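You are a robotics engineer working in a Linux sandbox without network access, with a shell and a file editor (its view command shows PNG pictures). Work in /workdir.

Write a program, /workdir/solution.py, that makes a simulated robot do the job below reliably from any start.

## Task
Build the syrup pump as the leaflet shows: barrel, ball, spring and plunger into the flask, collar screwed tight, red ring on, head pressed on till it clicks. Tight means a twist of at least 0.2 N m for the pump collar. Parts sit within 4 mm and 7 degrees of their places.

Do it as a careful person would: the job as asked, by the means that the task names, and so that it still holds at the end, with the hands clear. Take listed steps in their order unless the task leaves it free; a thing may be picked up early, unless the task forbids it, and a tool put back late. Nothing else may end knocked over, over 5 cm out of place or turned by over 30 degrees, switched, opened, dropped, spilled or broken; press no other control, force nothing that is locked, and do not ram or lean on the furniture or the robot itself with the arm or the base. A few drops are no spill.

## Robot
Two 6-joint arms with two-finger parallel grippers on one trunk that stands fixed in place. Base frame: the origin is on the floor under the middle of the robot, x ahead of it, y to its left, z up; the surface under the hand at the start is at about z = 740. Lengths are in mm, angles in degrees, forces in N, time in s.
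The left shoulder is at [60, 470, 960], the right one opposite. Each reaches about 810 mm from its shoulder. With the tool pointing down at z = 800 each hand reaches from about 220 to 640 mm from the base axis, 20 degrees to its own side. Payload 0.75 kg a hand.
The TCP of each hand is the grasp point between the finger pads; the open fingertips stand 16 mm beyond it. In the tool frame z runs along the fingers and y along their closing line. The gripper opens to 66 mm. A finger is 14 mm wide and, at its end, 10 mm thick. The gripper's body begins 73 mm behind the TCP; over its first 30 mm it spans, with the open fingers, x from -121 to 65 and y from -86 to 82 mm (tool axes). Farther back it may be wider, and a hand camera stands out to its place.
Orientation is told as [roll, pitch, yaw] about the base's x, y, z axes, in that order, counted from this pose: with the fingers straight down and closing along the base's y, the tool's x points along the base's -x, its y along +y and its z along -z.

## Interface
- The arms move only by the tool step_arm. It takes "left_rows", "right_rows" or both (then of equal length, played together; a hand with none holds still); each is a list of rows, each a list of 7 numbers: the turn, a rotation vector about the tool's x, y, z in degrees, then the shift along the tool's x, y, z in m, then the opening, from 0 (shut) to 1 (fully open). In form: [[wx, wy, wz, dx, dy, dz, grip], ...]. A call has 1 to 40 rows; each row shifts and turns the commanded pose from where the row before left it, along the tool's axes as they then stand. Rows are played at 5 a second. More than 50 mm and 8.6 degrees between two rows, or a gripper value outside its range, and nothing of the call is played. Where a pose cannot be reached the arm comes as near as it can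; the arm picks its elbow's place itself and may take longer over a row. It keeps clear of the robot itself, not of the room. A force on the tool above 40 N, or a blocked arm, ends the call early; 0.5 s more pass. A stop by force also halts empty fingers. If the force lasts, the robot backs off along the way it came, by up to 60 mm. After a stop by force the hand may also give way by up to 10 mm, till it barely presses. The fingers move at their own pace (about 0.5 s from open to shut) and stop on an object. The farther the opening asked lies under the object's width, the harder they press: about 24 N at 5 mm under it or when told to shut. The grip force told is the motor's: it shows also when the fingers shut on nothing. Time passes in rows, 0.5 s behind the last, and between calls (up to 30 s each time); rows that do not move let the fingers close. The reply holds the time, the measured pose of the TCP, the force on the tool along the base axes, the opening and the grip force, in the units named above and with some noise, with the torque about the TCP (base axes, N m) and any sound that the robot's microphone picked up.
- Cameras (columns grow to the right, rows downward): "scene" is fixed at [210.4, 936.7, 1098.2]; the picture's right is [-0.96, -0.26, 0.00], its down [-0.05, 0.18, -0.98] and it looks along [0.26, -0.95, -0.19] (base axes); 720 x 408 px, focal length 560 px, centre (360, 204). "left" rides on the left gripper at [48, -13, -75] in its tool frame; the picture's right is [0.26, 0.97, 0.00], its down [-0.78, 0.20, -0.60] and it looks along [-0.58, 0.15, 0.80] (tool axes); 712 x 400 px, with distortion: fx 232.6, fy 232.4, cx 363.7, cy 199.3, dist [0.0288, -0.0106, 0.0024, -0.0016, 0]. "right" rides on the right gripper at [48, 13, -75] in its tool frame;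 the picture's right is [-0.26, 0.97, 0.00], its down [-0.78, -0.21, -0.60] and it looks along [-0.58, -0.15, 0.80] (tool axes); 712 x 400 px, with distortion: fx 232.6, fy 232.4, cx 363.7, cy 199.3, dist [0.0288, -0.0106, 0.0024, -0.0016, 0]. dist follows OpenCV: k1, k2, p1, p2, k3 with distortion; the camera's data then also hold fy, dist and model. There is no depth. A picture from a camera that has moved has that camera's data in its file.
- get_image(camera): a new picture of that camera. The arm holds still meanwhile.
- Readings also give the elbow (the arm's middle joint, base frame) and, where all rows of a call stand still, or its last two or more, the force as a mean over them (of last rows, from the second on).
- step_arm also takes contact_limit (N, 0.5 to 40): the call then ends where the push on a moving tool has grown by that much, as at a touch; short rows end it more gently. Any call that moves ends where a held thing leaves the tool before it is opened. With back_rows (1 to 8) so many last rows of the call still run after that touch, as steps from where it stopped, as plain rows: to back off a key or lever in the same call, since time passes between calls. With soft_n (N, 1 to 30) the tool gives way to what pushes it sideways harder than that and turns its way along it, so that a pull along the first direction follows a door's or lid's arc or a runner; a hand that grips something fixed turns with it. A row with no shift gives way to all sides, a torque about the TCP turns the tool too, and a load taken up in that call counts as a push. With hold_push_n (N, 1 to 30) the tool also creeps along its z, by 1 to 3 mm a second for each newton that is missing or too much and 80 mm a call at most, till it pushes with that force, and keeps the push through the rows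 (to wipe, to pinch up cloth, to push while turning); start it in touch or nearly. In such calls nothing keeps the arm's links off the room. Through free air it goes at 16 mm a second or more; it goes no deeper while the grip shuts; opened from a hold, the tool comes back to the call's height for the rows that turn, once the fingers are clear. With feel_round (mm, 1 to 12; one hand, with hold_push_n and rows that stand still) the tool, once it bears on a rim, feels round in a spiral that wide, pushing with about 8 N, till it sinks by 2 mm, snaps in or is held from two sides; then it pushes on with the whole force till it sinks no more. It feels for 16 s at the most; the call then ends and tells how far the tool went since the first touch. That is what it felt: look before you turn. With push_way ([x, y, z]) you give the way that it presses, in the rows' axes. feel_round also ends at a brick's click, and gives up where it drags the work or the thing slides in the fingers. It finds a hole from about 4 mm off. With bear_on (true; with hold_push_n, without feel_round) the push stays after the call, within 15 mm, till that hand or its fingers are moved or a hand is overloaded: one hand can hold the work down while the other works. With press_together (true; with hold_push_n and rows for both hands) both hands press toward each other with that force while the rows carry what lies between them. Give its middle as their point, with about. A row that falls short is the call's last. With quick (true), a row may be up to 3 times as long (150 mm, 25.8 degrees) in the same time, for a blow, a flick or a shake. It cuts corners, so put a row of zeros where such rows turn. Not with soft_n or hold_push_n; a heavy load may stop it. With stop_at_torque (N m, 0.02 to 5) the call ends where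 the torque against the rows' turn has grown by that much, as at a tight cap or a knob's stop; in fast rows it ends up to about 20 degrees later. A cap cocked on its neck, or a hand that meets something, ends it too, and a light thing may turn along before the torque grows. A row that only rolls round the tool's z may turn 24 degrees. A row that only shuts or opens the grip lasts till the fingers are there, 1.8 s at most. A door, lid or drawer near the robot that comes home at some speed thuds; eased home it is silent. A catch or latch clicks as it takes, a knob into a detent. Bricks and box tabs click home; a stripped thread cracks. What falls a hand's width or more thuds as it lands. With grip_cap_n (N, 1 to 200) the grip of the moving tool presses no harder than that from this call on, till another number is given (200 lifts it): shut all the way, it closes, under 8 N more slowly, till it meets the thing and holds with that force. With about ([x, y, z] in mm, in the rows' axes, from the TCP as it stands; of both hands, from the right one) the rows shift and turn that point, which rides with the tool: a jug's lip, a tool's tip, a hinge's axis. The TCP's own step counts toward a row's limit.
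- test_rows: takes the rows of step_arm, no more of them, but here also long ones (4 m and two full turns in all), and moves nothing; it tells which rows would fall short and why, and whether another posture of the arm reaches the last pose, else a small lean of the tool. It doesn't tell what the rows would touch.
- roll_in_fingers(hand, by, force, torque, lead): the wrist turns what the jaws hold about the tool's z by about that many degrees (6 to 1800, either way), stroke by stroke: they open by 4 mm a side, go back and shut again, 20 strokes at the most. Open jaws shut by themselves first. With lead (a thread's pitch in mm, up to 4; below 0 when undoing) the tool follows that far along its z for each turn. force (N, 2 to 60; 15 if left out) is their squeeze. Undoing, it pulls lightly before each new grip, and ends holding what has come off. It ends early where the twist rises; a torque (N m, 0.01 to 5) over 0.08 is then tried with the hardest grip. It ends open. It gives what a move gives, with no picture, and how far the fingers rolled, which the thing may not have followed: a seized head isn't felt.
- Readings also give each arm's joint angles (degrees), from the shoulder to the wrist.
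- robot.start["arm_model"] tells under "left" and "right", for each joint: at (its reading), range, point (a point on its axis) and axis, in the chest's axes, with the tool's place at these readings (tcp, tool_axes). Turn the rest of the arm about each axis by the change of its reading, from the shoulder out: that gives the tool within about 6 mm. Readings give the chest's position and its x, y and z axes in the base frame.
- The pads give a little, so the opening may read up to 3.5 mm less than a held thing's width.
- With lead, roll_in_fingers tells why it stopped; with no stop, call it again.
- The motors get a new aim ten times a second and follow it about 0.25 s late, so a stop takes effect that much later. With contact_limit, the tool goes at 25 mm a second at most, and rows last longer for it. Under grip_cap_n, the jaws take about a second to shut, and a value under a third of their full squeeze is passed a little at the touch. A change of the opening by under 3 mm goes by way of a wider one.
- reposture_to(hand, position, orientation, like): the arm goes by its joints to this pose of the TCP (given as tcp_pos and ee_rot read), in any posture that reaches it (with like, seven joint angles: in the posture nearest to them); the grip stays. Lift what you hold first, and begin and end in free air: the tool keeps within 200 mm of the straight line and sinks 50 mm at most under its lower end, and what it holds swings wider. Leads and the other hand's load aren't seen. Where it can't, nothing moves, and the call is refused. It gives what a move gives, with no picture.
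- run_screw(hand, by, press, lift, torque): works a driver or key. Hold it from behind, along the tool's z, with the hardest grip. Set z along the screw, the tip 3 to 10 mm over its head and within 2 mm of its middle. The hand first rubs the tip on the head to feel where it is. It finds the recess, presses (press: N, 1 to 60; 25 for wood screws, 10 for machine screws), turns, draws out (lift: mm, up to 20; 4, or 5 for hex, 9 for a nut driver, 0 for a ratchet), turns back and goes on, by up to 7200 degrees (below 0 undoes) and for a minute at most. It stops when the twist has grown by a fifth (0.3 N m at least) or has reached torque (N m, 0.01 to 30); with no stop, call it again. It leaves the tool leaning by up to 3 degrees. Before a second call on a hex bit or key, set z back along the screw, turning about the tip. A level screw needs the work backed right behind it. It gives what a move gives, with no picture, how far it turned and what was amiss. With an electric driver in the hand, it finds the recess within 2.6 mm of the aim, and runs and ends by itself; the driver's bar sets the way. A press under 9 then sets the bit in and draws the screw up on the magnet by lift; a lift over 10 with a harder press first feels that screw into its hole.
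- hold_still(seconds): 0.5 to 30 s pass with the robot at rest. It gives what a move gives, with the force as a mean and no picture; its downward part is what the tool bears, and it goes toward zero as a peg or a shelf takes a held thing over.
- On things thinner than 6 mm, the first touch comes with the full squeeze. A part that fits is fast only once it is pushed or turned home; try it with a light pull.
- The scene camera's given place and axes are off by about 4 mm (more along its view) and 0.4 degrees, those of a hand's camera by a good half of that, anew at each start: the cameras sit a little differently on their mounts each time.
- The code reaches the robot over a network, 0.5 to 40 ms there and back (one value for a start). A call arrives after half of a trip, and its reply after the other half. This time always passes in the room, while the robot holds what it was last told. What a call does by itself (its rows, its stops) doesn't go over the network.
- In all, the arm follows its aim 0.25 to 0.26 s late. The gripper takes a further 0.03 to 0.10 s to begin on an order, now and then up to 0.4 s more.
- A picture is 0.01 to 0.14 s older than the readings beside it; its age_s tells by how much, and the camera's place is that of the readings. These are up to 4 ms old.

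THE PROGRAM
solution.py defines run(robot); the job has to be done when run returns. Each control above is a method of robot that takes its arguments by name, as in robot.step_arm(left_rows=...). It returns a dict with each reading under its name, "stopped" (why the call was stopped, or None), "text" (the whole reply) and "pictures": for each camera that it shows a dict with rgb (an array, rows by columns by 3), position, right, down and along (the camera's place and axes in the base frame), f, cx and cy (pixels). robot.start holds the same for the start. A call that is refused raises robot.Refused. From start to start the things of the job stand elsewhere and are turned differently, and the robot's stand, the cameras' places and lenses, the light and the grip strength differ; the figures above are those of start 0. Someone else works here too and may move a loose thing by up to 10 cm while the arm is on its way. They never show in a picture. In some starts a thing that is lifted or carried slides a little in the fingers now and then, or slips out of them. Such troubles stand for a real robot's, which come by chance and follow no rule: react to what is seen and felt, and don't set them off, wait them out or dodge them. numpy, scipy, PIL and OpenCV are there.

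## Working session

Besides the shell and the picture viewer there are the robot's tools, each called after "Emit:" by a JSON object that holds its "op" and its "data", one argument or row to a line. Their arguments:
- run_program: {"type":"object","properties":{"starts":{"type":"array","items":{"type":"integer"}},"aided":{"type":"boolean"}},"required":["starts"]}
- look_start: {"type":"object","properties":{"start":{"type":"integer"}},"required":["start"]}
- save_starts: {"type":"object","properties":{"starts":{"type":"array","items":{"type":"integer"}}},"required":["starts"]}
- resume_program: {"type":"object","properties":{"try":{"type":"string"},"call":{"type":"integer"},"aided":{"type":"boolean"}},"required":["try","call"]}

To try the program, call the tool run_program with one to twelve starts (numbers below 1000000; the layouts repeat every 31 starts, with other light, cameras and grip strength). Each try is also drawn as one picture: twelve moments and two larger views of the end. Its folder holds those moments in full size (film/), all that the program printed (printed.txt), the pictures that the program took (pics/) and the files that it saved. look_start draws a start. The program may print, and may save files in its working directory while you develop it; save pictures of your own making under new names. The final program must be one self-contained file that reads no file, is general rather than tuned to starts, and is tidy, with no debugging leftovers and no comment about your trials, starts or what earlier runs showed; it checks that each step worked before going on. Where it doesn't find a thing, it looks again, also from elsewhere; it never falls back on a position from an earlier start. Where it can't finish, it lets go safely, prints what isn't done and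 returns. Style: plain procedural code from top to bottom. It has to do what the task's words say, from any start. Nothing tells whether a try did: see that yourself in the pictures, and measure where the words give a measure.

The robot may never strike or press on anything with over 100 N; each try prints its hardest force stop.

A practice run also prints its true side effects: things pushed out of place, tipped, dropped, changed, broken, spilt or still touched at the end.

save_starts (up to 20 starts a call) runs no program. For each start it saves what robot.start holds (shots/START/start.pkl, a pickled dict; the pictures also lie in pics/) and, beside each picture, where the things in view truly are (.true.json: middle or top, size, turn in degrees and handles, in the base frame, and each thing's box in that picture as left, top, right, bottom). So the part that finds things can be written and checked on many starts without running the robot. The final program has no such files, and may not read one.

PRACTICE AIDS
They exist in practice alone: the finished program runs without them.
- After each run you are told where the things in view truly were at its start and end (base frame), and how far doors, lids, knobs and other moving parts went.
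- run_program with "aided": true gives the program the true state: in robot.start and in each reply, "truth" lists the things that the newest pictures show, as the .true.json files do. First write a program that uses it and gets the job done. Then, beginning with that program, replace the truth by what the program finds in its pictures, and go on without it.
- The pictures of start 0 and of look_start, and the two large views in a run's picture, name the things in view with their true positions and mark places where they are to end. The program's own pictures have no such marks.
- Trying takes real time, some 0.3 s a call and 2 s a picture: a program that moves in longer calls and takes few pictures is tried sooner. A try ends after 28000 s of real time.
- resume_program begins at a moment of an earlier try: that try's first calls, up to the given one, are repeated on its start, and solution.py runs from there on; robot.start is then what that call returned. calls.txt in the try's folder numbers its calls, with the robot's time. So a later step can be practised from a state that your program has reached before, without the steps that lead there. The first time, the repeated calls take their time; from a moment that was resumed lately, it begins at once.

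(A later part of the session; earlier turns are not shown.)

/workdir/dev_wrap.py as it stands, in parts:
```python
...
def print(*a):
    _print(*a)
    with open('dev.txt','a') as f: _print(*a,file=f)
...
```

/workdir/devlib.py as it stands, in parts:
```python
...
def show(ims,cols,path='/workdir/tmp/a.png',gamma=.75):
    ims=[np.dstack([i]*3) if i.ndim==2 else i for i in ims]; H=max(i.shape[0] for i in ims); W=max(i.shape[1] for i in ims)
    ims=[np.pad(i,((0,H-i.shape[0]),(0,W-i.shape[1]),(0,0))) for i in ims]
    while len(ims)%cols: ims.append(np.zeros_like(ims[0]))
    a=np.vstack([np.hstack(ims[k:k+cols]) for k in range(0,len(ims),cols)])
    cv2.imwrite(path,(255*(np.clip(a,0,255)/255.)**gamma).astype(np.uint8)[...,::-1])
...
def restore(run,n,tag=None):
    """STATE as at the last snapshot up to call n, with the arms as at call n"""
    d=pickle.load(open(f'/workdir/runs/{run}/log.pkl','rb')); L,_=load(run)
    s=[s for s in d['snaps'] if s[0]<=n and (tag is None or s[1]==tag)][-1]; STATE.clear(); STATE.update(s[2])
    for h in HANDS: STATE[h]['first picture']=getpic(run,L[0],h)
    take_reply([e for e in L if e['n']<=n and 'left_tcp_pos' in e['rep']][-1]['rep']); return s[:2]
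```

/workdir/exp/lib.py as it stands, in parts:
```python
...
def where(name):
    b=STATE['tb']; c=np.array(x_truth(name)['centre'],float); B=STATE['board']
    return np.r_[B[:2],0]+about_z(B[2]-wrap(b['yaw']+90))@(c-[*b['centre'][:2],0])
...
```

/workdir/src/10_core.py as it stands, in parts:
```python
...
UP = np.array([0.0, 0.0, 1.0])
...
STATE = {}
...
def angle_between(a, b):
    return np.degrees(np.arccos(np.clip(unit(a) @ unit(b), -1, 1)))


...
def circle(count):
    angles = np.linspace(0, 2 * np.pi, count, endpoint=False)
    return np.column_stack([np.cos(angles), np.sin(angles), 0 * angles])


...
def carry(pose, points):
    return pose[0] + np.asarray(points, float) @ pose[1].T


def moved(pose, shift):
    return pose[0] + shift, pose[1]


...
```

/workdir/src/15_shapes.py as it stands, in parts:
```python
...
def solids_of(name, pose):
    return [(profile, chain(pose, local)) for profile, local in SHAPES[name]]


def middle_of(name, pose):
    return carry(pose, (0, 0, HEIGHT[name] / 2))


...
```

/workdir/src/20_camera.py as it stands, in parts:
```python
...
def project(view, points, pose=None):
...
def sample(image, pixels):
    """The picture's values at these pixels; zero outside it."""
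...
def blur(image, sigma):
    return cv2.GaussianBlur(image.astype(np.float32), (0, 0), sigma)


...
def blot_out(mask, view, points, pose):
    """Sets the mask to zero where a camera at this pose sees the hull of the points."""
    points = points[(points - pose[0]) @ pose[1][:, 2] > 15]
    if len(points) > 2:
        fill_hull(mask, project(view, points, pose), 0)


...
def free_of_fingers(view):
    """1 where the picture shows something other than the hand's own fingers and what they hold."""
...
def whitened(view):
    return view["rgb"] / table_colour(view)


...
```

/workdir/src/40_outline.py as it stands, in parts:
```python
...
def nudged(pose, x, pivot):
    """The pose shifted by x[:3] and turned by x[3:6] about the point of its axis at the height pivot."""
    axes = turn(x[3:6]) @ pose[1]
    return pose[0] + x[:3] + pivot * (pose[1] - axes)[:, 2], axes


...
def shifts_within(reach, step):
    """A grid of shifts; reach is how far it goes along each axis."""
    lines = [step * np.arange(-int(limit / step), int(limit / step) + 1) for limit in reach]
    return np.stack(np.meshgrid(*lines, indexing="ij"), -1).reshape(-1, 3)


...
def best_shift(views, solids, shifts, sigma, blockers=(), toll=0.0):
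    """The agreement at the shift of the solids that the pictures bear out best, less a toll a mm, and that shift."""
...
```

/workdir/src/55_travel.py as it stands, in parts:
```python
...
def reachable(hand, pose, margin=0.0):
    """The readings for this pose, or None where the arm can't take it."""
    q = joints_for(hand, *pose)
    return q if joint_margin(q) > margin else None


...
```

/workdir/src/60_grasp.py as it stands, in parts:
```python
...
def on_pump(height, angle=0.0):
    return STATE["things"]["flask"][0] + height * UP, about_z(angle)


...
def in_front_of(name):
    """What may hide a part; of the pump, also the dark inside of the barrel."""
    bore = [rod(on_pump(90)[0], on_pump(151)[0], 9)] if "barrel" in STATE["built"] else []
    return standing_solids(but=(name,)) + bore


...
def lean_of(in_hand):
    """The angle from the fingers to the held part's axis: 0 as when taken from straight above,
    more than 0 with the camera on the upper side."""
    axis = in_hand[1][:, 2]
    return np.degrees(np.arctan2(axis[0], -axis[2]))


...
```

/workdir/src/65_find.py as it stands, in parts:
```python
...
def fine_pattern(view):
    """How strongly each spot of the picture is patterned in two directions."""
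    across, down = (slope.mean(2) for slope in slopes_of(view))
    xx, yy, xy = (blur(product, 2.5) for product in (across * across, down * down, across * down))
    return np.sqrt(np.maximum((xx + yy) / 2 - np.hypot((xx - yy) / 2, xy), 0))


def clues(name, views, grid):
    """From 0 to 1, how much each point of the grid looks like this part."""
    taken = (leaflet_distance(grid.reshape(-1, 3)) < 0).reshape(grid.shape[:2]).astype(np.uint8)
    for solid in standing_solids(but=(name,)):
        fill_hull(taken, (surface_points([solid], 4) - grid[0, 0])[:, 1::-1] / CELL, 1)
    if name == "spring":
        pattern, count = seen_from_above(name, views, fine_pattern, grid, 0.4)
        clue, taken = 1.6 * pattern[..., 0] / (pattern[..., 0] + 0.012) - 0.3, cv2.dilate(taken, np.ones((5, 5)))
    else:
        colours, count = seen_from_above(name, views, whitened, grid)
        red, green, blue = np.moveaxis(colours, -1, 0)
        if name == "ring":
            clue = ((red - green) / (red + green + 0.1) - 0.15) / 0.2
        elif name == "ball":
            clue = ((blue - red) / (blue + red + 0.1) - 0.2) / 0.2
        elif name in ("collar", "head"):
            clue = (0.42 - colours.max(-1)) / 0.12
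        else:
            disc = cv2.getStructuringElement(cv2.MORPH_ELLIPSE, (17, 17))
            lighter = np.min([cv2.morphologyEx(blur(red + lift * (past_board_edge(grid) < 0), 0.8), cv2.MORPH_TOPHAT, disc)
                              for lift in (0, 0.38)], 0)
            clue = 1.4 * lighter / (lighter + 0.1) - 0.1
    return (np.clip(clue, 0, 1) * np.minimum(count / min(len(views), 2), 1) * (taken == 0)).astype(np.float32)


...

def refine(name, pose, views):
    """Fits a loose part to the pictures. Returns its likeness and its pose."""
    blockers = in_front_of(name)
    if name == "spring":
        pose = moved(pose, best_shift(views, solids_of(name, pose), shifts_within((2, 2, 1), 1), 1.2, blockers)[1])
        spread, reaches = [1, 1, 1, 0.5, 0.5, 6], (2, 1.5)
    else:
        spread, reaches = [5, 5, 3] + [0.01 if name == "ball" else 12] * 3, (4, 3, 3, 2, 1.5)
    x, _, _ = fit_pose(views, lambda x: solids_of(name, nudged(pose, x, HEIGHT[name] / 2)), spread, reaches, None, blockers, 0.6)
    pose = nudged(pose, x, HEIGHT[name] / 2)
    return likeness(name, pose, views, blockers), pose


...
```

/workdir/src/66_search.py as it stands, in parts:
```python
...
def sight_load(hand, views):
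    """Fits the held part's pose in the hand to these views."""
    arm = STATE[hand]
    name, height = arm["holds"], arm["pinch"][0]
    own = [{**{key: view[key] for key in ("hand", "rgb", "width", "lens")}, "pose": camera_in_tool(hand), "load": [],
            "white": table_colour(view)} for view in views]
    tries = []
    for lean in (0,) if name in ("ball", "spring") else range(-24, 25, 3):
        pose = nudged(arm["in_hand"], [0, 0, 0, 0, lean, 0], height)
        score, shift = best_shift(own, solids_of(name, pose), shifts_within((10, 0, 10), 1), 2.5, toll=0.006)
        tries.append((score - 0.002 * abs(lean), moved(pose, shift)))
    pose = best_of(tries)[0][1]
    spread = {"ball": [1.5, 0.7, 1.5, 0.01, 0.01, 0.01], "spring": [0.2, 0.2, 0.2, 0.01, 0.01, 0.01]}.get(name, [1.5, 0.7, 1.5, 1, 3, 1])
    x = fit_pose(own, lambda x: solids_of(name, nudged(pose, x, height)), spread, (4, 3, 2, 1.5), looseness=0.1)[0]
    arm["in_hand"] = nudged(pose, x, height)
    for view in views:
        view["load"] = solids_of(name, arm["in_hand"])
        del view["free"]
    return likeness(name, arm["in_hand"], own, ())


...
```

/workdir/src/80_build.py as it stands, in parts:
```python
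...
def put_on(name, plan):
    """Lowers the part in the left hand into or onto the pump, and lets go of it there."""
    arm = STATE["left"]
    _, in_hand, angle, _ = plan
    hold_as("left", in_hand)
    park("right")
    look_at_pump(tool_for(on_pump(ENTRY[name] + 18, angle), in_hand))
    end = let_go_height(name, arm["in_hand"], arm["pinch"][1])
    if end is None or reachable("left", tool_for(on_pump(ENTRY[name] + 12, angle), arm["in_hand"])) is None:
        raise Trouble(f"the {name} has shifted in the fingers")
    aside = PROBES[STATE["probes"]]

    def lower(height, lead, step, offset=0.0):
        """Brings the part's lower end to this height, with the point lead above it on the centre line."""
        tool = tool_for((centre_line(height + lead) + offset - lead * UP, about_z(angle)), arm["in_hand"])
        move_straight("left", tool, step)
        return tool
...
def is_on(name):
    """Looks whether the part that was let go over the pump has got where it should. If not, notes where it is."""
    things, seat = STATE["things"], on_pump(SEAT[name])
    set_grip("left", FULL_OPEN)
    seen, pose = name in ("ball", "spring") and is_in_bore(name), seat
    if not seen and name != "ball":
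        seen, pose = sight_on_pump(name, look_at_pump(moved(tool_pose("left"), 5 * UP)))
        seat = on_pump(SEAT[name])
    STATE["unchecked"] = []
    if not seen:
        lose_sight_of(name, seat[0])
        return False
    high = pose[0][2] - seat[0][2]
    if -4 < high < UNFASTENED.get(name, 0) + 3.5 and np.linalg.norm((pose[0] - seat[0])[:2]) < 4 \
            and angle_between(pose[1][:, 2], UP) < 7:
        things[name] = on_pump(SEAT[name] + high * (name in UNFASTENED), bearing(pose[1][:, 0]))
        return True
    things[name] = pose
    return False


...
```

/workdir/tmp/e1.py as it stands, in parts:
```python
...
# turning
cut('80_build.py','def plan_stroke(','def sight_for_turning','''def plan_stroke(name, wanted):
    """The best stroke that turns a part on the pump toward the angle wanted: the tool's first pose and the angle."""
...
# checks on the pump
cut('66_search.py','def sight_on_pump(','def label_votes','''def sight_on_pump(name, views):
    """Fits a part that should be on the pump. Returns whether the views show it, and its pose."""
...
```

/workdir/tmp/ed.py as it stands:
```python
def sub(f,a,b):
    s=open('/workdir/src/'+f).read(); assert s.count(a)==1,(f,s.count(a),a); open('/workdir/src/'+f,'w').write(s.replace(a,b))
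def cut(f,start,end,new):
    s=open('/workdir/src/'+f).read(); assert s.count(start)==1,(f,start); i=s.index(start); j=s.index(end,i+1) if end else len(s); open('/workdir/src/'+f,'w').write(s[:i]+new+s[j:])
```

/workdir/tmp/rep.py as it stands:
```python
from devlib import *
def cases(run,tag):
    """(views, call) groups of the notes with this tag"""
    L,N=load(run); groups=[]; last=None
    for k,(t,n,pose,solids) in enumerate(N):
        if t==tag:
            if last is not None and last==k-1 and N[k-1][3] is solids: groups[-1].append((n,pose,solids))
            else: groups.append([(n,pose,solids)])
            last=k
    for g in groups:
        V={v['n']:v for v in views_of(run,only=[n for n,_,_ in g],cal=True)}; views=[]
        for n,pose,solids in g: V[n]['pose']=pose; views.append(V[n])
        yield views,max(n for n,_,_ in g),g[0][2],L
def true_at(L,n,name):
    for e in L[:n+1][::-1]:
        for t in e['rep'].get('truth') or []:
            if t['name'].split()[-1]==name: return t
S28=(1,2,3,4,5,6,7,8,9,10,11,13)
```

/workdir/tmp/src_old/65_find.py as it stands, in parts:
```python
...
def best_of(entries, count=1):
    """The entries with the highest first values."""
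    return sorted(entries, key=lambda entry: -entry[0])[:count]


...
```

```bash
cd /workdir; cat > tmp/t.py <<'E'
import sys,time; sys.path.insert(0,'/workdir/tmp')
from rep import *
def profile(views,pose,offs):
    """pattern along axis"""
    out=[]
    for view in views:
        f=fine_pattern(view); p=(f/(f+0.012)).astype(np.float32)
        px=project(view,carry(pose,np.outer(offs,UP))); fr=sample(free_of_fingers(view),px)
        out.append(' '.join('%d'%min(9,10*a) if b>.99 else '.' for a,b in zip(sample(p,px),fr)))
    return out
offs=np.arange(-20,51,2.)
print(' '*30,' '.join('|' if o in(0,30) else ' ' for o in offs))
for tag in('part spring','load spring'):
  for st in S28:
    run=f'028_start{st}'
    for views,n,solids,L in cases(run,tag):
        pose=solids[0][1]; t=true_at(L,n,'spring')
        e=(np.array(t['centre'])-middle_of('spring',pose))@pose[1][:,2]
        for v in views: v['load']=[]; v.pop('free',None)
        for s in profile(views,pose,offs): print('%-30s'%f"{tag[:4]} {st} {n} tilt{t['tilt']} e{e:.1f}",s)
E
./py tmp/t.py
```

```text
                                                   |                             |                    
part 1 188 tilt0 e-2.1         6 6 6 6 6 6 6 5 5 6 6 6 6 6 7 7 7 7 7 7 6 6 5 5 4 4 4 4 4 5 5 5 5 5 . .
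part 1 188 tilt0 e-2.1         5 5 5 6 6 6 6 6 6 6 6 6 6 6 6 6 6 7 7 7 7 7 7 6 6 5 5 5 5 5 5 4 3 2 1 1
part 1 216 tilt0 e1.4          5 5 6 6 6 6 6 5 5 5 5 5 5 5 5 6 6 6 7 7 7 7 7 7 7 7 6 6 5 6 6 5 5 5 6 6
part 1 216 tilt0 e1.4          5 5 6 6 6 6 6 5 5 5 5 5 5 5 6 6 6 6 6 6 7 7 7 6 6 6 5 5 6 6 6 6 5 3 1 1
part 2 119 tilt0 e0.7          5 5 6 6 6 6 6 6 5 5 5 5 5 6 6 6 6 7 7 7 7 7 6 6 5 5 5 5 6 6 6 6 5 3 2 1
part 2 119 tilt0 e0.7          3 5 6 6 7 7 7 7 6 6 6 6 6 6 6 6 6 6 6 5 5 5 4 4 5 5 5 5 5 4 3 2 1 1 0 0
part 3 168 tilt0 e0.1          2 2 3 4 5 5 6 6 6 6 7 7 7 6 6 6 6 6 6 6 6 6 6 5 6 6 5 5 5 5 3 1 1 1 0 0
part 3 168 tilt0 e0.1          2 2 3 3 5 5 6 6 6 6 6 6 6 6 7 7 6 7 7 7 6 6 6 6 5 6 7 6 6 5 4 3 2 2 1 1
part 4 212 tilt90 e-2.6        0 0 0 0 1 1 1 2 4 6 7 6 6 7 6 5 6 6 6 6 6 5 6 6 6 5 4 3 3 3 2 3 3 2 1 0
part 4 212 tilt90 e-2.6        0 0 0 0 0 2 4 6 7 7 7 6 6 6 6 6 6 6 6 6 6 6 5 5 6 6 6 4 3 2 2 1 1 1 1 1
part 4 237 tilt90 e4.6         0 0 0 1 1 1 1 2 2 3 5 6 6 7 6 6 6 6 5 5 5 5 5 5 7 7 4 2 1 1 1 0 0 1 0 0
part 4 237 tilt90 e4.6         1 1 1 1 1 3 4 5 6 5 5 5 5 6 6 6 6 7 7 7 6 6 6 6 6 6 5 5 3 2 2 1 1 1 0 1
part 5 126 tilt0 e1.6          6 6 6 6 6 6 6 6 6 6 6 6 6 6 6 6 6 6 6 6 6 6 7 7 7 7 7 6 6 6 6 6 6 6 5 3
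part 5 126 tilt0 e1.6          6 6 6 6 6 6 5 5 5 5 5 5 5 5 4 4 4 4 4 4 4 4 4 4 5 5 5 5 5 5 5 5 5 5 5 4
part 5 148 tilt0 e-0.8         6 6 6 6 6 6 6 6 6 6 6 6 6 6 6 6 6 6 6 6 6 7 7 7 6 6 5 5 5 6 6 5 4 3 2 1
part 5 148 tilt0 e-0.8         4 5 5 5 6 6 5 5 5 5 5 5 5 5 5 5 6 6 7 7 7 7 7 6 6 6 5 5 5 5 5 5 5 . . .
part 6 125 tilt0 e-2.5         6 6 6 7 7 7 7 7 7 7 7 6 6 6 6 6 6 6 6 6 6 6 5 5 5 6 6 6 6 6 5 5 4 4 3 2
part 6 125 tilt0 e-2.5         5 5 5 5 5 6 6 6 6 7 7 6 6 6 6 6 7 7 7 7 7 6 6 6 6 6 6 6 6 6 6 6 6 . . .
part 6 149 tilt0 e0.2          6 6 6 6 5 5 5 5 5 5 5 5 6 6 6 6 7 7 7 7 7 7 7 7 6 6 5 5 5 5 5 4 3 2 2 1
part 6 149 tilt0 e0.2          5 6 6 6 6 6 6 6 6 6 6 6 6 6 6 6 6 6 6 7 7 7 7 7 7 6 6 6 6 6 6 6 5 4 3 1
part 7 179 tilt90 e-3.7        1 1 2 4 5 3 3 3 3 3 4 6 6 6 6 6 6 7 6 6 6 7 6 6 6 6 7 6 5 4 2 1 1 1 0 1
part 7 179 tilt90 e-3.7        2 2 3 3 2 1 1 1 1 3 6 6 7 7 6 5 4 4 4 6 6 6 6 6 6 6 6 4 3 2 2 1 1 1 0 0
part 7 200 tilt90 e8.7         . . . 3 2 1 1 1 2 3 2 1 1 1 1 1 3 6 6 6 5 4 4 5 5 5 6 7 7 7 . . . . . .
part 7 200 tilt90 e8.7         3 4 4 2 2 2 2 2 3 6 5 2 1 1 1 1 4 6 6 6 5 3 4 4 4 6 7 6 6 7 7 7 6 5 3 2
part 7 230 tilt90 e2.0         1 1 1 1 1 1 2 3 5 6 6 5 6 6 6 6 6 6 5 5 5 6 6 6 6 5 5 4 2 1 1 1 0 0 0 0
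part 7 230 tilt90 e2.0         1 1 2 3 2 2 3 3 4 5 5 4 5 5 6 6 6 6 6 7 6 7 7 6 6 6 6 4 2 1 1 1 1 0 0 0
part 8 144 tilt0 e2.4          3 4 5 5 6 6 7 7 7 7 7 6 6 6 6 6 6 6 6 7 7 7 6 5 5 5 5 6 6 6 6 5 3 2 1 0
part 8 144 tilt0 e2.4          2 3 3 4 5 5 6 6 6 6 6 5 5 5 6 6 6 6 6 6 7 7 6 5 5 6 6 6 6 6 5 4 3 2 2 2
part 9 179 tilt0 e-0.6         7 7 7 6 6 6 6 6 6 6 6 6 6 6 5 5 5 5 5 5 5 6 6 6 6 6 6 6 6 6 5 5 5 5 5 5
part 9 179 tilt0 e-0.6         6 6 6 6 6 6 6 6 6 6 6 6 6 6 6 6 6 6 6 6 7 7 7 7 7 7 6 6 6 6 6 6 5 4 3 2
part 9 204 tilt0 e1.4          6 6 6 6 6 6 6 6 6 6 6 6 6 6 6 6 6 5 5 5 5 5 5 5 5 5 5 5 5 5 6 6 6 5 5 4
part 9 204 tilt0 e1.4          6 6 6 6 6 6 6 6 6 6 6 6 6 6 6 6 6 6 6 6 7 7 7 7 7 6 7 7 7 7 6 6 5 5 5 .
part 11 192 tilt0 e1.7         2 3 4 5 5 5 5 5 5 5 6 6 5 6 6 6 6 6 6 6 6 6 6 5 5 5 6 7 7 7 6 4 3 2 3 .
part 11 192 tilt0 e1.7         3 4 4 5 5 6 6 6 6 6 6 6 6 5 5 5 5 6 6 6 6 6 5 5 4 4 4 4 5 5 5 3 2 1 1 0
part 13 131 tilt0 e1.0         1 2 2 3 4 5 5 6 6 6 6 6 6 5 5 6 6 6 6 6 6 5 4 3 3 4 4 4 4 5 5 3 1 0 0 0
part 13 131 tilt0 e1.0         1 1 2 4 5 6 6 6 6 6 5 5 4 5 5 6 6 6 6 6 6 6 5 5 4 5 5 4 4 4 4 3 2 1 1 1
load 1 198 tilt1 e-2.4         2 3 3 3 4 4 5 5 5 5 4 5 5 5 6 6 5 5 4 4 4 4 4 4 4 4 4 5 5 4 4 3 2 4 5 4
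load 1 200 tilt1 e-2.7         3 4 5 5 5 6 5 5 5 4 4 4 4 4 4 4 3 4 4 4 4 4 4 4 4 4 4 4 4 4 2 1 1 0 0 0
load 1 224 tilt0 e2.4          2 2 3 3 4 4 5 5 5 5 4 4 4 5 6 6 6 5 5 4 4 4 4 4 4 4 5 6 6 5 4 2 2 2 3 2
load 1 228 tilt0 e3.0          2 3 3 3 4 4 5 5 5 5 5 5 5 5 5 5 5 5 5 4 5 5 5 6 5 5 5 5 5 5 5 5 2 1 2 3
load 1 233 tilt0 e3.5          2 2 3 4 4 5 5 6 6 6 6 6 6 6 6 6 5 5 5 4 4 4 4 4 4 5 5 5 5 5 4 4 4 4 4 3
load 2 127 tilt0 e-0.0         1 2 2 3 3 3 4 5 6 6 5 5 4 4 5 5 5 5 5 5 4 3 3 3 3 4 4 5 6 4 1 0 1 0 0 0
load 2 132 tilt1 e1.9          3 4 4 4 5 6 6 6 6 5 5 5 5 5 5 6 6 6 6 6 5 5 5 5 5 5 5 6 7 6 3 1 0 0 0 0
load 2 140 tilt0 e0.9          1 1 1 2 3 5 5 6 6 6 5 5 4 4 4 4 4 5 5 5 5 5 5 5 5 5 5 5 6 5 3 1 0 0 0 0
load 3 177 tilt1 e-0.1         2 2 2 2 3 6 7 7 7 7 7 6 6 5 6 6 7 7 6 6 7 6 6 6 6 5 6 5 3 1 1 1 0 0 1 0
load 3 181 tilt0 e2.1          1 1 1 0 1 2 4 5 5 5 5 5 5 5 6 6 6 6 6 5 6 6 6 6 6 5 6 5 4 1 0 0 1 3 4 1
load 3 194 tilt0 e1.9          6 6 4 3 3 3 3 4 4 5 5 5 4 4 5 6 7 7 6 6 5 6 6 7 6 6 7 6 4 3 0 0 1 0 0 3
load 4 221 tilt90 e-0.6        1 0 0 0 0 1 4 6 6 5 5 5 6 7 7 7 7 8 7 6 6 5 5 6 6 6 6 3 2 2 3 1 2 2 2 2
load 4 223 tilt89 e0.1         0 0 0 1 1 2 1 2 3 4 4 4 4 5 5 5 6 7 6 7 6 6 6 5 5 5 5 5 5 3 2 1 1 1 0 0
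load 4 248 tilt90 e6.0         1 1 1 1 2 2 3 6 7 6 4 4 5 6 6 5 5 6 7 7 7 7 6 6 6 6 6 5 1 0 0 0 0 0 0 0
load 4 252 tilt179 e1.3        3 3 4 5 6 6 5 5 5 5 6 7 8 8 7 6 6 7 7 6 5 6 5 6 6 5 5 6 7 5 5 6 2 2 4 5
load 4 258 tilt179 e1.5        3 3 3 4 4 4 4 3 4 4 4 4 4 5 6 6 7 7 7 6 6 6 6 6 7 6 5 5 5 0 0 1 1 0 1 1
load 5 133 tilt0 e2.3          4 5 6 6 6 6 5 5 5 5 5 5 5 5 5 5 6 6 6 6 6 5 5 5 6 6 6 5 5 4 3 2 1 1 0 0
load 5 136 tilt1 e-1.5         3 4 5 5 5 5 4 4 4 4 4 4 5 4 4 4 5 5 5 6 5 5 5 5 5 5 5 5 5 4 4 2 0 0 0 1
load 5 156 tilt1 e-0.3         4 5 5 5 5 4 4 4 3 3 4 4 5 5 5 5 5 5 6 7 7 7 7 5 4 4 5 6 6 6 5 2 1 1 1 0
load 5 160 tilt0 e0.7          4 4 4 4 4 4 4 4 4 4 4 5 5 5 5 5 5 5 5 6 6 7 6 6 6 6 6 5 6 6 4 3 1 0 0 0
load 5 165 tilt0 e0.7          2 2 3 3 4 4 4 4 4 4 4 5 5 5 5 6 5 5 6 7 7 7 7 6 4 4 4 5 6 6 4 3 2 0 1 2
load 6 133 tilt0 e-1.9         1 2 3 4 5 6 6 6 6 5 5 6 6 5 5 5 5 5 5 5 5 5 6 6 5 5 6 6 7 7 8 7 6 4 2 1
load 6 136 tilt1 e-2.6         2 2 3 4 5 5 5 5 5 4 4 4 5 5 5 5 5 5 5 5 5 5 5 4 4 4 4 5 4 3 2 0 0 0 0 0
load 6 157 tilt0 e1.6          2 2 2 3 4 4 4 4 4 4 4 4 4 5 5 6 6 6 5 5 4 4 3 3 4 4 4 4 4 3 2 1 1 1 1 1
load 6 161 tilt0 e0.5          2 3 3 3 4 4 5 5 4 4 4 4 5 5 5 5 5 6 6 6 6 7 6 6 5 4 4 5 6 5 3 1 2 3 2 3
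load 6 174 tilt0 e0.5          2 2 3 3 4 4 4 4 4 5 5 4 4 5 5 5 6 6 6 6 5 5 5 6 5 5 5 5 6 6 6 4 2 2 1 2
load 7 215 tilt93 e8.5         1 1 2 1 4 4 3 1 1 1 1 0 0 1 1 1 5 6 6 7 5 5 5 5 5 6 7 6 4 4 4 4 4 3 2 2
load 7 218 tilt93 e-13.6       1 2 5 6 6 6 6 7 7 7 6 5 5 4 4 5 6 5 6 5 1 0 0 0 0 0 0 0 1 1 1 0 0 0 0 0
load 7 239 tilt90 e2.0         1 0 1 1 1 2 2 3 4 4 4 4 5 4 5 6 6 6 6 7 7 5 5 6 4 4 6 5 1 1 1 1 0 1 1 0
load 7 243 tilt0 e-0.9         4 5 5 6 6 5 5 5 5 5 5 5 6 6 6 6 6 6 6 6 5 5 5 5 7 7 6 5 2 0 0 0 4 7 7 7
load 7 251 tilt0 e-0.4         3 3 3 4 4 4 4 4 4 4 5 6 7 6 6 6 6 7 6 6 5 5 5 4 5 6 6 5 6 6 4 5 3 1 0 0
load 8 151 tilt0 e3.1          1 1 1 2 2 3 4 4 4 4 5 4 4 4 4 5 7 7 7 6 6 5 5 5 4 4 4 5 4 3 1 0 0 1 0 1
load 8 156 tilt0 e3.0          0 0 0 1 2 3 4 4 5 5 5 5 5 5 5 6 6 6 6 5 5 5 5 6 6 5 6 6 5 4 3 1 1 2 3 6
load 8 161 tilt0 e3.0          2 2 2 2 1 2 2 3 3 4 5 5 5 5 4 4 4 4 5 5 5 5 5 6 6 5 6 6 5 4 3 1 0 1 0 0
load 9 188 tilt0 e0.7          3 3 3 4 4 4 5 5 6 6 7 7 6 6 6 6 5 5 5 5 5 5 5 5 5 5 4 4 4 5 5 4 3 1 1 1
load 9 190 tilt1 e0.2          5 6 6 6 6 6 6 5 5 5 5 5 5 5 5 5 5 5 5 5 5 5 5 6 6 6 6 5 5 5 5 4 2 1 0 1
load 9 211 tilt0 e2.4          3 3 4 4 5 5 5 5 5 5 5 4 4 5 5 5 5 5 5 5 5 5 5 5 5 4 5 5 5 5 5 5 4 2 1 1
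load 9 215 tilt0 e2.4          4 4 4 5 5 5 5 5 5 5 5 5 6 6 6 6 5 5 5 5 5 5 5 5 5 5 5 5 5 5 5 3 2 1 0 0
load 9 220 tilt0 e1.9          4 5 5 5 5 6 5 5 4 4 4 5 5 6 6 5 5 5 5 5 5 4 4 4 5 5 5 5 5 5 5 4 2 1 0 0
load 11 199 tilt0 e3.5         1 1 1 1 2 3 5 6 6 5 5 5 4 4 5 5 6 6 6 6 5 5 5 4 4 4 4 4 3 3 2 1 1 1 1 0
load 11 203 tilt0 e2.3         1 1 1 2 4 5 5 5 5 5 6 7 8 8 7 7 6 6 6 5 5 5 5 4 4 4 4 4 4 2 3 2 0 0 0 0
load 11 216 tilt0 e2.6         2 2 1 1 1 1 3 4 5 5 4 4 4 4 4 4 4 5 5 5 6 6 6 7 7 7 7 6 6 6 2 3 7 7 7 3
load 13 138 tilt0 e2.1         1 1 1 1 1 1 1 2 2 2 3 3 3 3 3 4 5 5 5 6 5 4 4 4 3 3 3 3 4 3 2 1 1 0 0 0
load 13 142 tilt2 e1.8         0 0 1 1 1 2 3 4 4 4 4 4 4 5 6 5 5 5 5 6 6 5 6 7 7 7 7 7 6 6 3 3 3 1 3 4
load 13 147 tilt2 e1.0         3 3 2 1 1 1 1 3 4 5 5 5 4 4 5 4 4 5 5 4 4 4 4 4 5 6 5 6 4 3 0 0 0 0 0 0
```

```bash
cd /workdir/tmp; cat > e.py <<'E'
from ed import *
sub('65_find.py','''def refine(name, pose, views):''','''def along_coils(pose, views):
    """The pose of a spring that is seen from the side, slid along its axis to where the pictures are finely patterned."""
    heights, slides = np.arange(-45.0, 46), np.arange(-16, 17)
    scores = -0.04 * abs(slides)
    for view in views:
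        pixels = project(view, carry(pose, np.outer(heights + 15, UP)))
        pattern = sample(fine_pattern(view), pixels)
        slant = np.radians(angle_between(pose[1][:, 2], view["pose"][0] - middle_of("spring", pose)))
        covered = abs(heights - slides[:, None]) < 17 + 7.6 / max(abs(np.tan(slant)), 0.5)
        scores = scores + covered @ ((pattern / (pattern + 0.012) - 0.37) * sample(free_of_fingers(view), pixels))
    return moved(pose, slides[scores.argmax()] * pose[1][:, 2])


def refine(name, pose, views):''')
sub('65_find.py','''    if name == "spring":
        pose = moved(pose, best_shift''','''    if name == "spring":
        pose = along_coils(pose, views) if abs(pose[1][2, 2]) < 0.5 else pose
        pose = moved(pose, best_shift''')
cut('66_search.py','''    tries = []
    for lean in (0,)''','''    pose = best_of(tries)[0][1]
    spread''','''    start, slack, tries = arm["in_hand"], 10, []
    if name == "spring" and abs(start[1][2, 2]) < 0.7:
        start, slack = along_coils(start, own), 4
    for lean in (0,) if name in ("ball", "spring") else range(-54, 55, 3):
        pose = nudged(start, [0, 0, 0, 0, lean, 0], height)
        score, shift = best_shift(own, solids_of(name, pose), shifts_within((slack, 0, slack), 1), 2.5, toll=0.006)
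        tries.append((score - 0.002 * abs(lean), moved(pose, shift)))
''')
sub('80_build.py','UNFASTENED.get(name, 0) + 3.5','UNFASTENED.get(name, 0) + 4.5')
sub('80_build.py','''    if end is None or reachable(''','''    if end is None or abs(lean_of(arm["in_hand"]) - lean_of(in_hand)) > 6 \\
            or reachable(''')
E
python3 e.py; cd ..; cat > tmp/t.py <<'E'
import sys,time; sys.path.insert(0,'/workdir/tmp')
from rep import *
for tag in('part spring','load spring'):
  for st in (4,7):
    run=f'028_start{st}'
    for views,n,solids,L in cases(run,tag):
        pose=solids[0][1]; t=true_at(L,n,'spring')
        for v in views: v['load']=[]; v.pop('free',None)
        p2=along_coils(pose,views)
        print(tag,st,n,[round((np.array(t['centre'])-middle_of('spring',p))@p[1][:,2],1) for p in(pose,p2)])
ims=[]
for st in S28:
    run=f'028_start{st}'
    for tag in('bore ball','bore spring'):
        for views,n,solids,L in list(cases(run,tag))[:1]:
            v=views[0]; restore(run,n); u=project(v,on_pump(153)[0]); z=130/56; out=130
            M=np.array([[z,0,out/2-z*u[0]],[0,z,out/2-z*u[1]]]); f=fine_pattern(v)
            ims.append(np.vstack([cv2.warpAffine(whitened(v)*200,M,(out,out),flags=cv2.INTER_CUBIC),np.dstack([cv2.warpAffine(255*f/(f+.012),M,(out,out))]*3)]))
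show(ims,12,gamma=.7)
E
./py tmp/t.py
```

```text
part spring 4 212 [np.float64(-2.6), np.float64(-1.6)]
part spring 4 237 [np.float64(4.6), np.float64(5.6)]
part spring 7 179 [np.float64(-3.7), np.float64(-5.7)]
part spring 7 200 [np.float64(8.7), np.float64(-5.3)]
part spring 7 230 [np.float64(2.0), np.float64(2.0)]
load spring 4 221 [np.float64(-0.6), np.float64(1.4)]
load spring 4 223 [np.float64(0.1), np.float64(-1.9)]
load spring 4 248 [np.float64(6.0), np.float64(7.0)]
load spring 4 252 [np.float64(1.3), np.float64(0.3)]
load spring 4 258 [np.float64(1.5), np.float64(1.5)]
load spring 7 215 [np.float64(8.5), np.float64(-5.5)]
load spring 7 218 [np.float64(-13.6), np.float64(0.4)]
load spring 7 239 [np.float64(2.0), np.float64(3.0)]
load spring 7 243 [np.float64(-0.9), np.float64(2.1)]
load spring 7 251 [np.float64(-0.4), np.float64(-6.4)]
```

View /workdir/tmp/a.png

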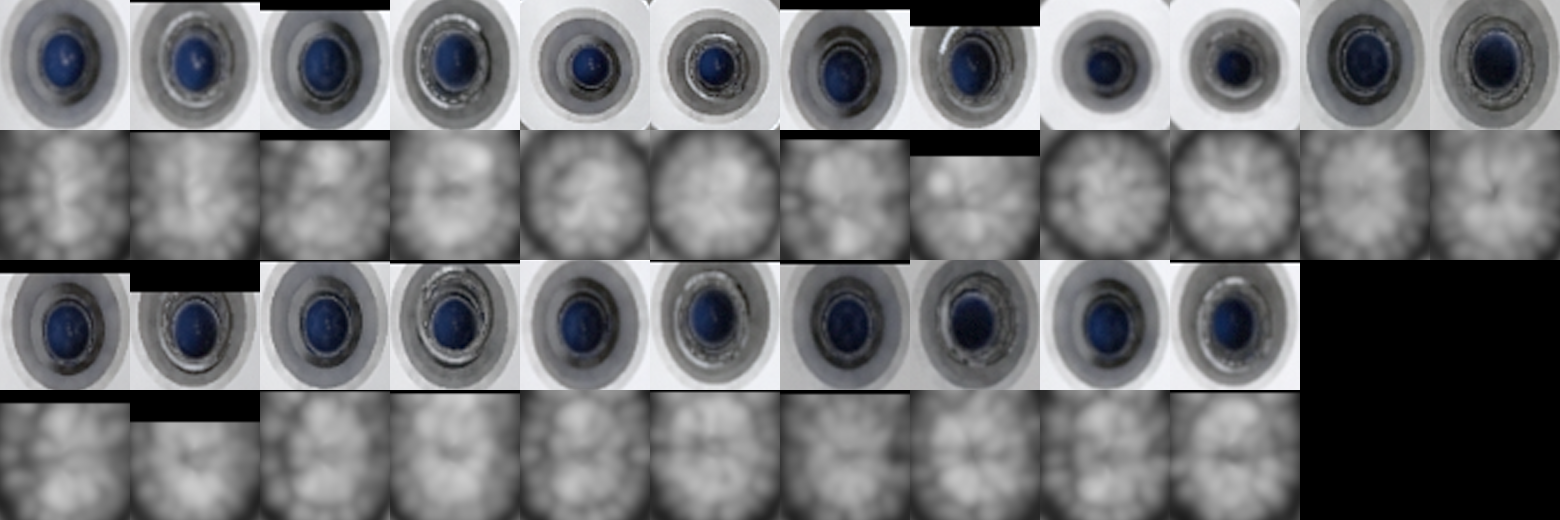

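```bash
cd /workdir; sed -i 's/scores = -0.04 \* abs(slides)/scores = -0.12 * len(views) * abs(slides)/' src/65_find.py; cat > tmp/t.py <<'E'
import sys,time; sys.path.insert(0,'/workdir/tmp')
from rep import *
for st in S28:
    run=f'028_start{st}'
    for tag in('bore ball','bore spring'):
        for views,n,solids,L in list(cases(run,tag))[:1]:
            v=views[0]; restore(run,n); pic=blur(whitened(v),.7)
            outside = np.ones(pic.shape[:2], np.float32); blot_out(outside, v, carry(on_pump(153), 12 * circle(16)), v["pose"])
            blue=(pic[..., 2] > 1.6 * pic[..., 0] + 0.02) & (outside == 0); c=np.argwhere(blue).mean(0)[::-1]; d=c-project(v,on_pump(92)[0])
            g=pic[...,0]
            def ring(r,z): return sample(g,project(v,carry(on_pump(z),r*circle(48)))+d)
            wall=np.median(ring(9,147))
            print('%2d %-12s'%(st,tag),blue.sum(),d,'eye',v['pose'][0]-on_pump(153)[0],'wall %.2f'%wall,np.array([ring(7,z).mean()/wall for z in(135,129,122,115,108,100)]),np.array([np.percentile(ring(7,z),75)/wall for z in(129,122,115)]))
E
./py tmp/t.py
```

```text
 1 bore ball    330 [-0.84 -0.03] eye [ -1.54   0.63 108.6 ] wall 0.58 [0.56 0.52 0.5  0.5  0.5  0.5 ] [0.75 0.8  0.81]
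 1 bore spring  306 [-0.93 -0.37] eye [  0.04   0.47 109.95] wall 0.56 [0.73 0.77 0.77 0.72 0.65 0.57] [0.88 0.94 0.89]
 2 bore ball    317 [-0.56 -1.43] eye [  0.97  -0.34 109.62] wall 0.46 [0.62 0.59 0.59 0.6  0.6  0.58] [0.88 0.96 1.03]
 2 bore spring  271 [-0.76 -0.83] eye [ -1.03   0.3  109.93] wall 0.47 [0.9  0.91 0.83 0.73 0.64 0.58] [1.21 0.98 0.82]
 3 bore ball    182 [-0.03 -0.61] eye [  1.24   1.75 108.65] wall 0.52 [0.53 0.51 0.51 0.51 0.5  0.48] [0.72 0.78 0.84]
 3 bore spring  165 [-0.71 -0.4 ] eye [  0.31  -0.13 109.19] wall 0.50 [0.67 0.71 0.73 0.68 0.61 0.52] [0.84 0.94 0.94]
 4 bore ball    250 [-1.77  4.89] eye [  0.46  -0.21 109.67] wall 0.61 [0.42 0.37 0.35 0.35 0.37 0.37] [0.56 0.58 0.6 ]
 4 bore spring  215 [-3.63  1.15] eye [  0.79  -0.71 112.84] wall 0.50 [0.6  0.6  0.64 0.66 0.63 0.59] [0.79 0.78 0.8 ]
 5 bore ball    132 [-1.5   1.23] eye [  0.23   0.56 110.04] wall 0.65 [0.43 0.39 0.37 0.35 0.35 0.34] [0.6  0.58 0.56]
 5 bore spring  93 [-3.66  0.88] eye [  0.4    1.35 109.48] wall 0.67 [0.52 0.5  0.48 0.46 0.45 0.43] [0.58 0.59 0.57]
 6 bore ball    280 [-0.41 -0.44] eye [ -1.89  -0.7  109.73] wall 0.48 [0.44 0.32 0.26 0.25 0.28 0.31] [0.42 0.31 0.28]
 6 bore spring  183 [ 1.75 -3.37] eye [  0.04  -1.14 109.01] wall 0.44 [0.73 0.7  0.65 0.58 0.53 0.48] [0.79 0.73 0.68]
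 7 bore ball    296 [-0.25  1.48] eye [  0.94   0.27 110.41] wall 0.47 [0.54 0.49 0.49 0.5  0.51 0.52] [0.75 0.81 0.86]
 7 bore spring  265 [-1.42 -0.86] eye [  1.87   0.02 112.6 ] wall 0.53 [0.42 0.5  0.57 0.6  0.59 0.56] [0.78 0.9  0.92]
 8 bore ball    313 [-0.53  0.9 ] eye [ -0.53   0.69 110.33] wall 0.52 [0.6  0.55 0.5  0.48 0.47 0.46] [0.77 0.83 0.84]
 8 bore spring  273 [-0.46  0.15] eye [ -0.44  -0.5  110.44] wall 0.50 [0.63 0.58 0.57 0.62 0.68 0.74] [0.66 0.69 0.74]
 9 bore ball    265 [-1.52  1.88] eye [ -1.45  -0.23 110.54] wall 0.57 [0.47 0.44 0.42 0.43 0.43 0.43] [0.64 0.68 0.72]
 9 bore spring  251 [-1.66 -2.23] eye [ -1.29  -0.12 109.43] wall 0.49 [0.8  0.82 0.82 0.77 0.69 0.61] [0.97 0.94 0.85]
11 bore ball    288 [0.45 0.08] eye [ -0.71   0.22 109.17] wall 0.40 [0.51 0.37 0.28 0.27 0.28 0.32] [0.39 0.32 0.3 ]
11 bore spring  233 [-0.04 -0.91] eye [ -0.67  -1.52 108.22] wall 0.40 [0.55 0.56 0.6  0.65 0.66 0.64] [0.71 0.73 0.75]
13 bore ball    301 [-0.13  2.23] eye [ -0.19   1.26 109.76] wall 0.65 [0.43 0.4  0.38 0.37 0.37 0.36] [0.59 0.61 0.64]
13 bore spring  250 [-1.66 -0.92] eye [ -0.37   0.03 110.61] wall 0.55 [0.64 0.65 0.66 0.65 0.62 0.56] [0.78 0.81 0.84]
```

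```bash
cd /workdir; cat > tmp/t.py <<'E'
import sys,time; sys.path.insert(0,'/workdir/tmp')
from rep import *
ims=[]
for st in S28:
    run=f'028_start{st}'; R=[]
    for tag in('bore ball','bore spring'):
        for views,n,solids,L in list(cases(run,tag))[:1]:
            v=views[0]; restore(run,n); pic=blur(whitened(v),.5)
            sh=best_shift([v],solids_of('barrel',STATE['things']['barrel']),shifts_within((4,4,0),.25),1.2,in_front_of('barrel'))[1]
            depths=np.linspace(70,150,17)
            P=sample(pic,project(v,np.array([carry(moved(on_pump(z),sh),7*circle(36)) for z in depths])))
            g=P[...,0]; ok=(P[...,2]<1.3*P[...,0]+.02)&(g>0)
            wall=np.median(g[-1][g[-1]>0]) if (g[-1]>0).any() else 1
            ims.append(cv2.resize(P*300,(180,136),interpolation=cv2.INTER_NEAREST))
            sel=(depths>=100)&(depths<=135); gg=np.where(ok,g,np.nan)[sel]
            R.append([np.nanmedian(np.nanmin(gg,0)),np.nanpercentile(gg,25),np.nanmedian(gg),np.nanmean(gg)])
    if R: print('%2d'%st,np.array(R[0]),np.array(R[1]),np.array(R[1])/R[0])
show(ims,8)
E
./py tmp/t.py 2>&1 | grep -v Warn
```

```text
  R.append([np.nanmedian(np.nanmin(gg,0)),np.nanpercentile(gg,25),np.nanmedian(gg),np.nanmean(gg)])
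 1 [0.22 0.15 0.29 0.3 ] [0.29 0.31 0.38 0.39] [1.3  1.99 1.3  1.3 ]
 2 [0.18 0.13 0.23 0.27] [0.25 0.25 0.3  0.32] [1.38 1.84 1.31 1.18]
 3 [0.17 0.14 0.2  0.26] [0.22 0.22 0.28 0.33] [1.29 1.63 1.43 1.24]
 4 [0.13 0.11 0.15 0.21] [0.25 0.27 0.33 0.35] [1.97 2.48 2.18 1.64]
 5 [0.13 0.14 0.2  0.22] [0.25 0.24 0.3  0.32] [1.89 1.81 1.55 1.46]
 6 [0.1  0.11 0.13 0.14] [0.21 0.24 0.27 0.28] [1.98 2.14 2.07 2.  ]
 7 [0.14 0.13 0.17 0.24] [0.3  0.26 0.35 0.36] [2.08 1.95 2.06 1.52]
 8 [0.15 0.14 0.19 0.26] [0.22 0.23 0.3  0.32] [1.45 1.67 1.56 1.25]
 9 [0.15 0.12 0.19 0.24] [0.26 0.29 0.34 0.35] [1.73 2.37 1.74 1.44]
11 [0.11 0.11 0.13 0.13] [0.19 0.2  0.23 0.25] [1.77 1.83 1.84 1.96]
13 [0.13 0.12 0.17 0.24] [0.24 0.26 0.32 0.35] [1.81 2.09 1.87 1.48]
```

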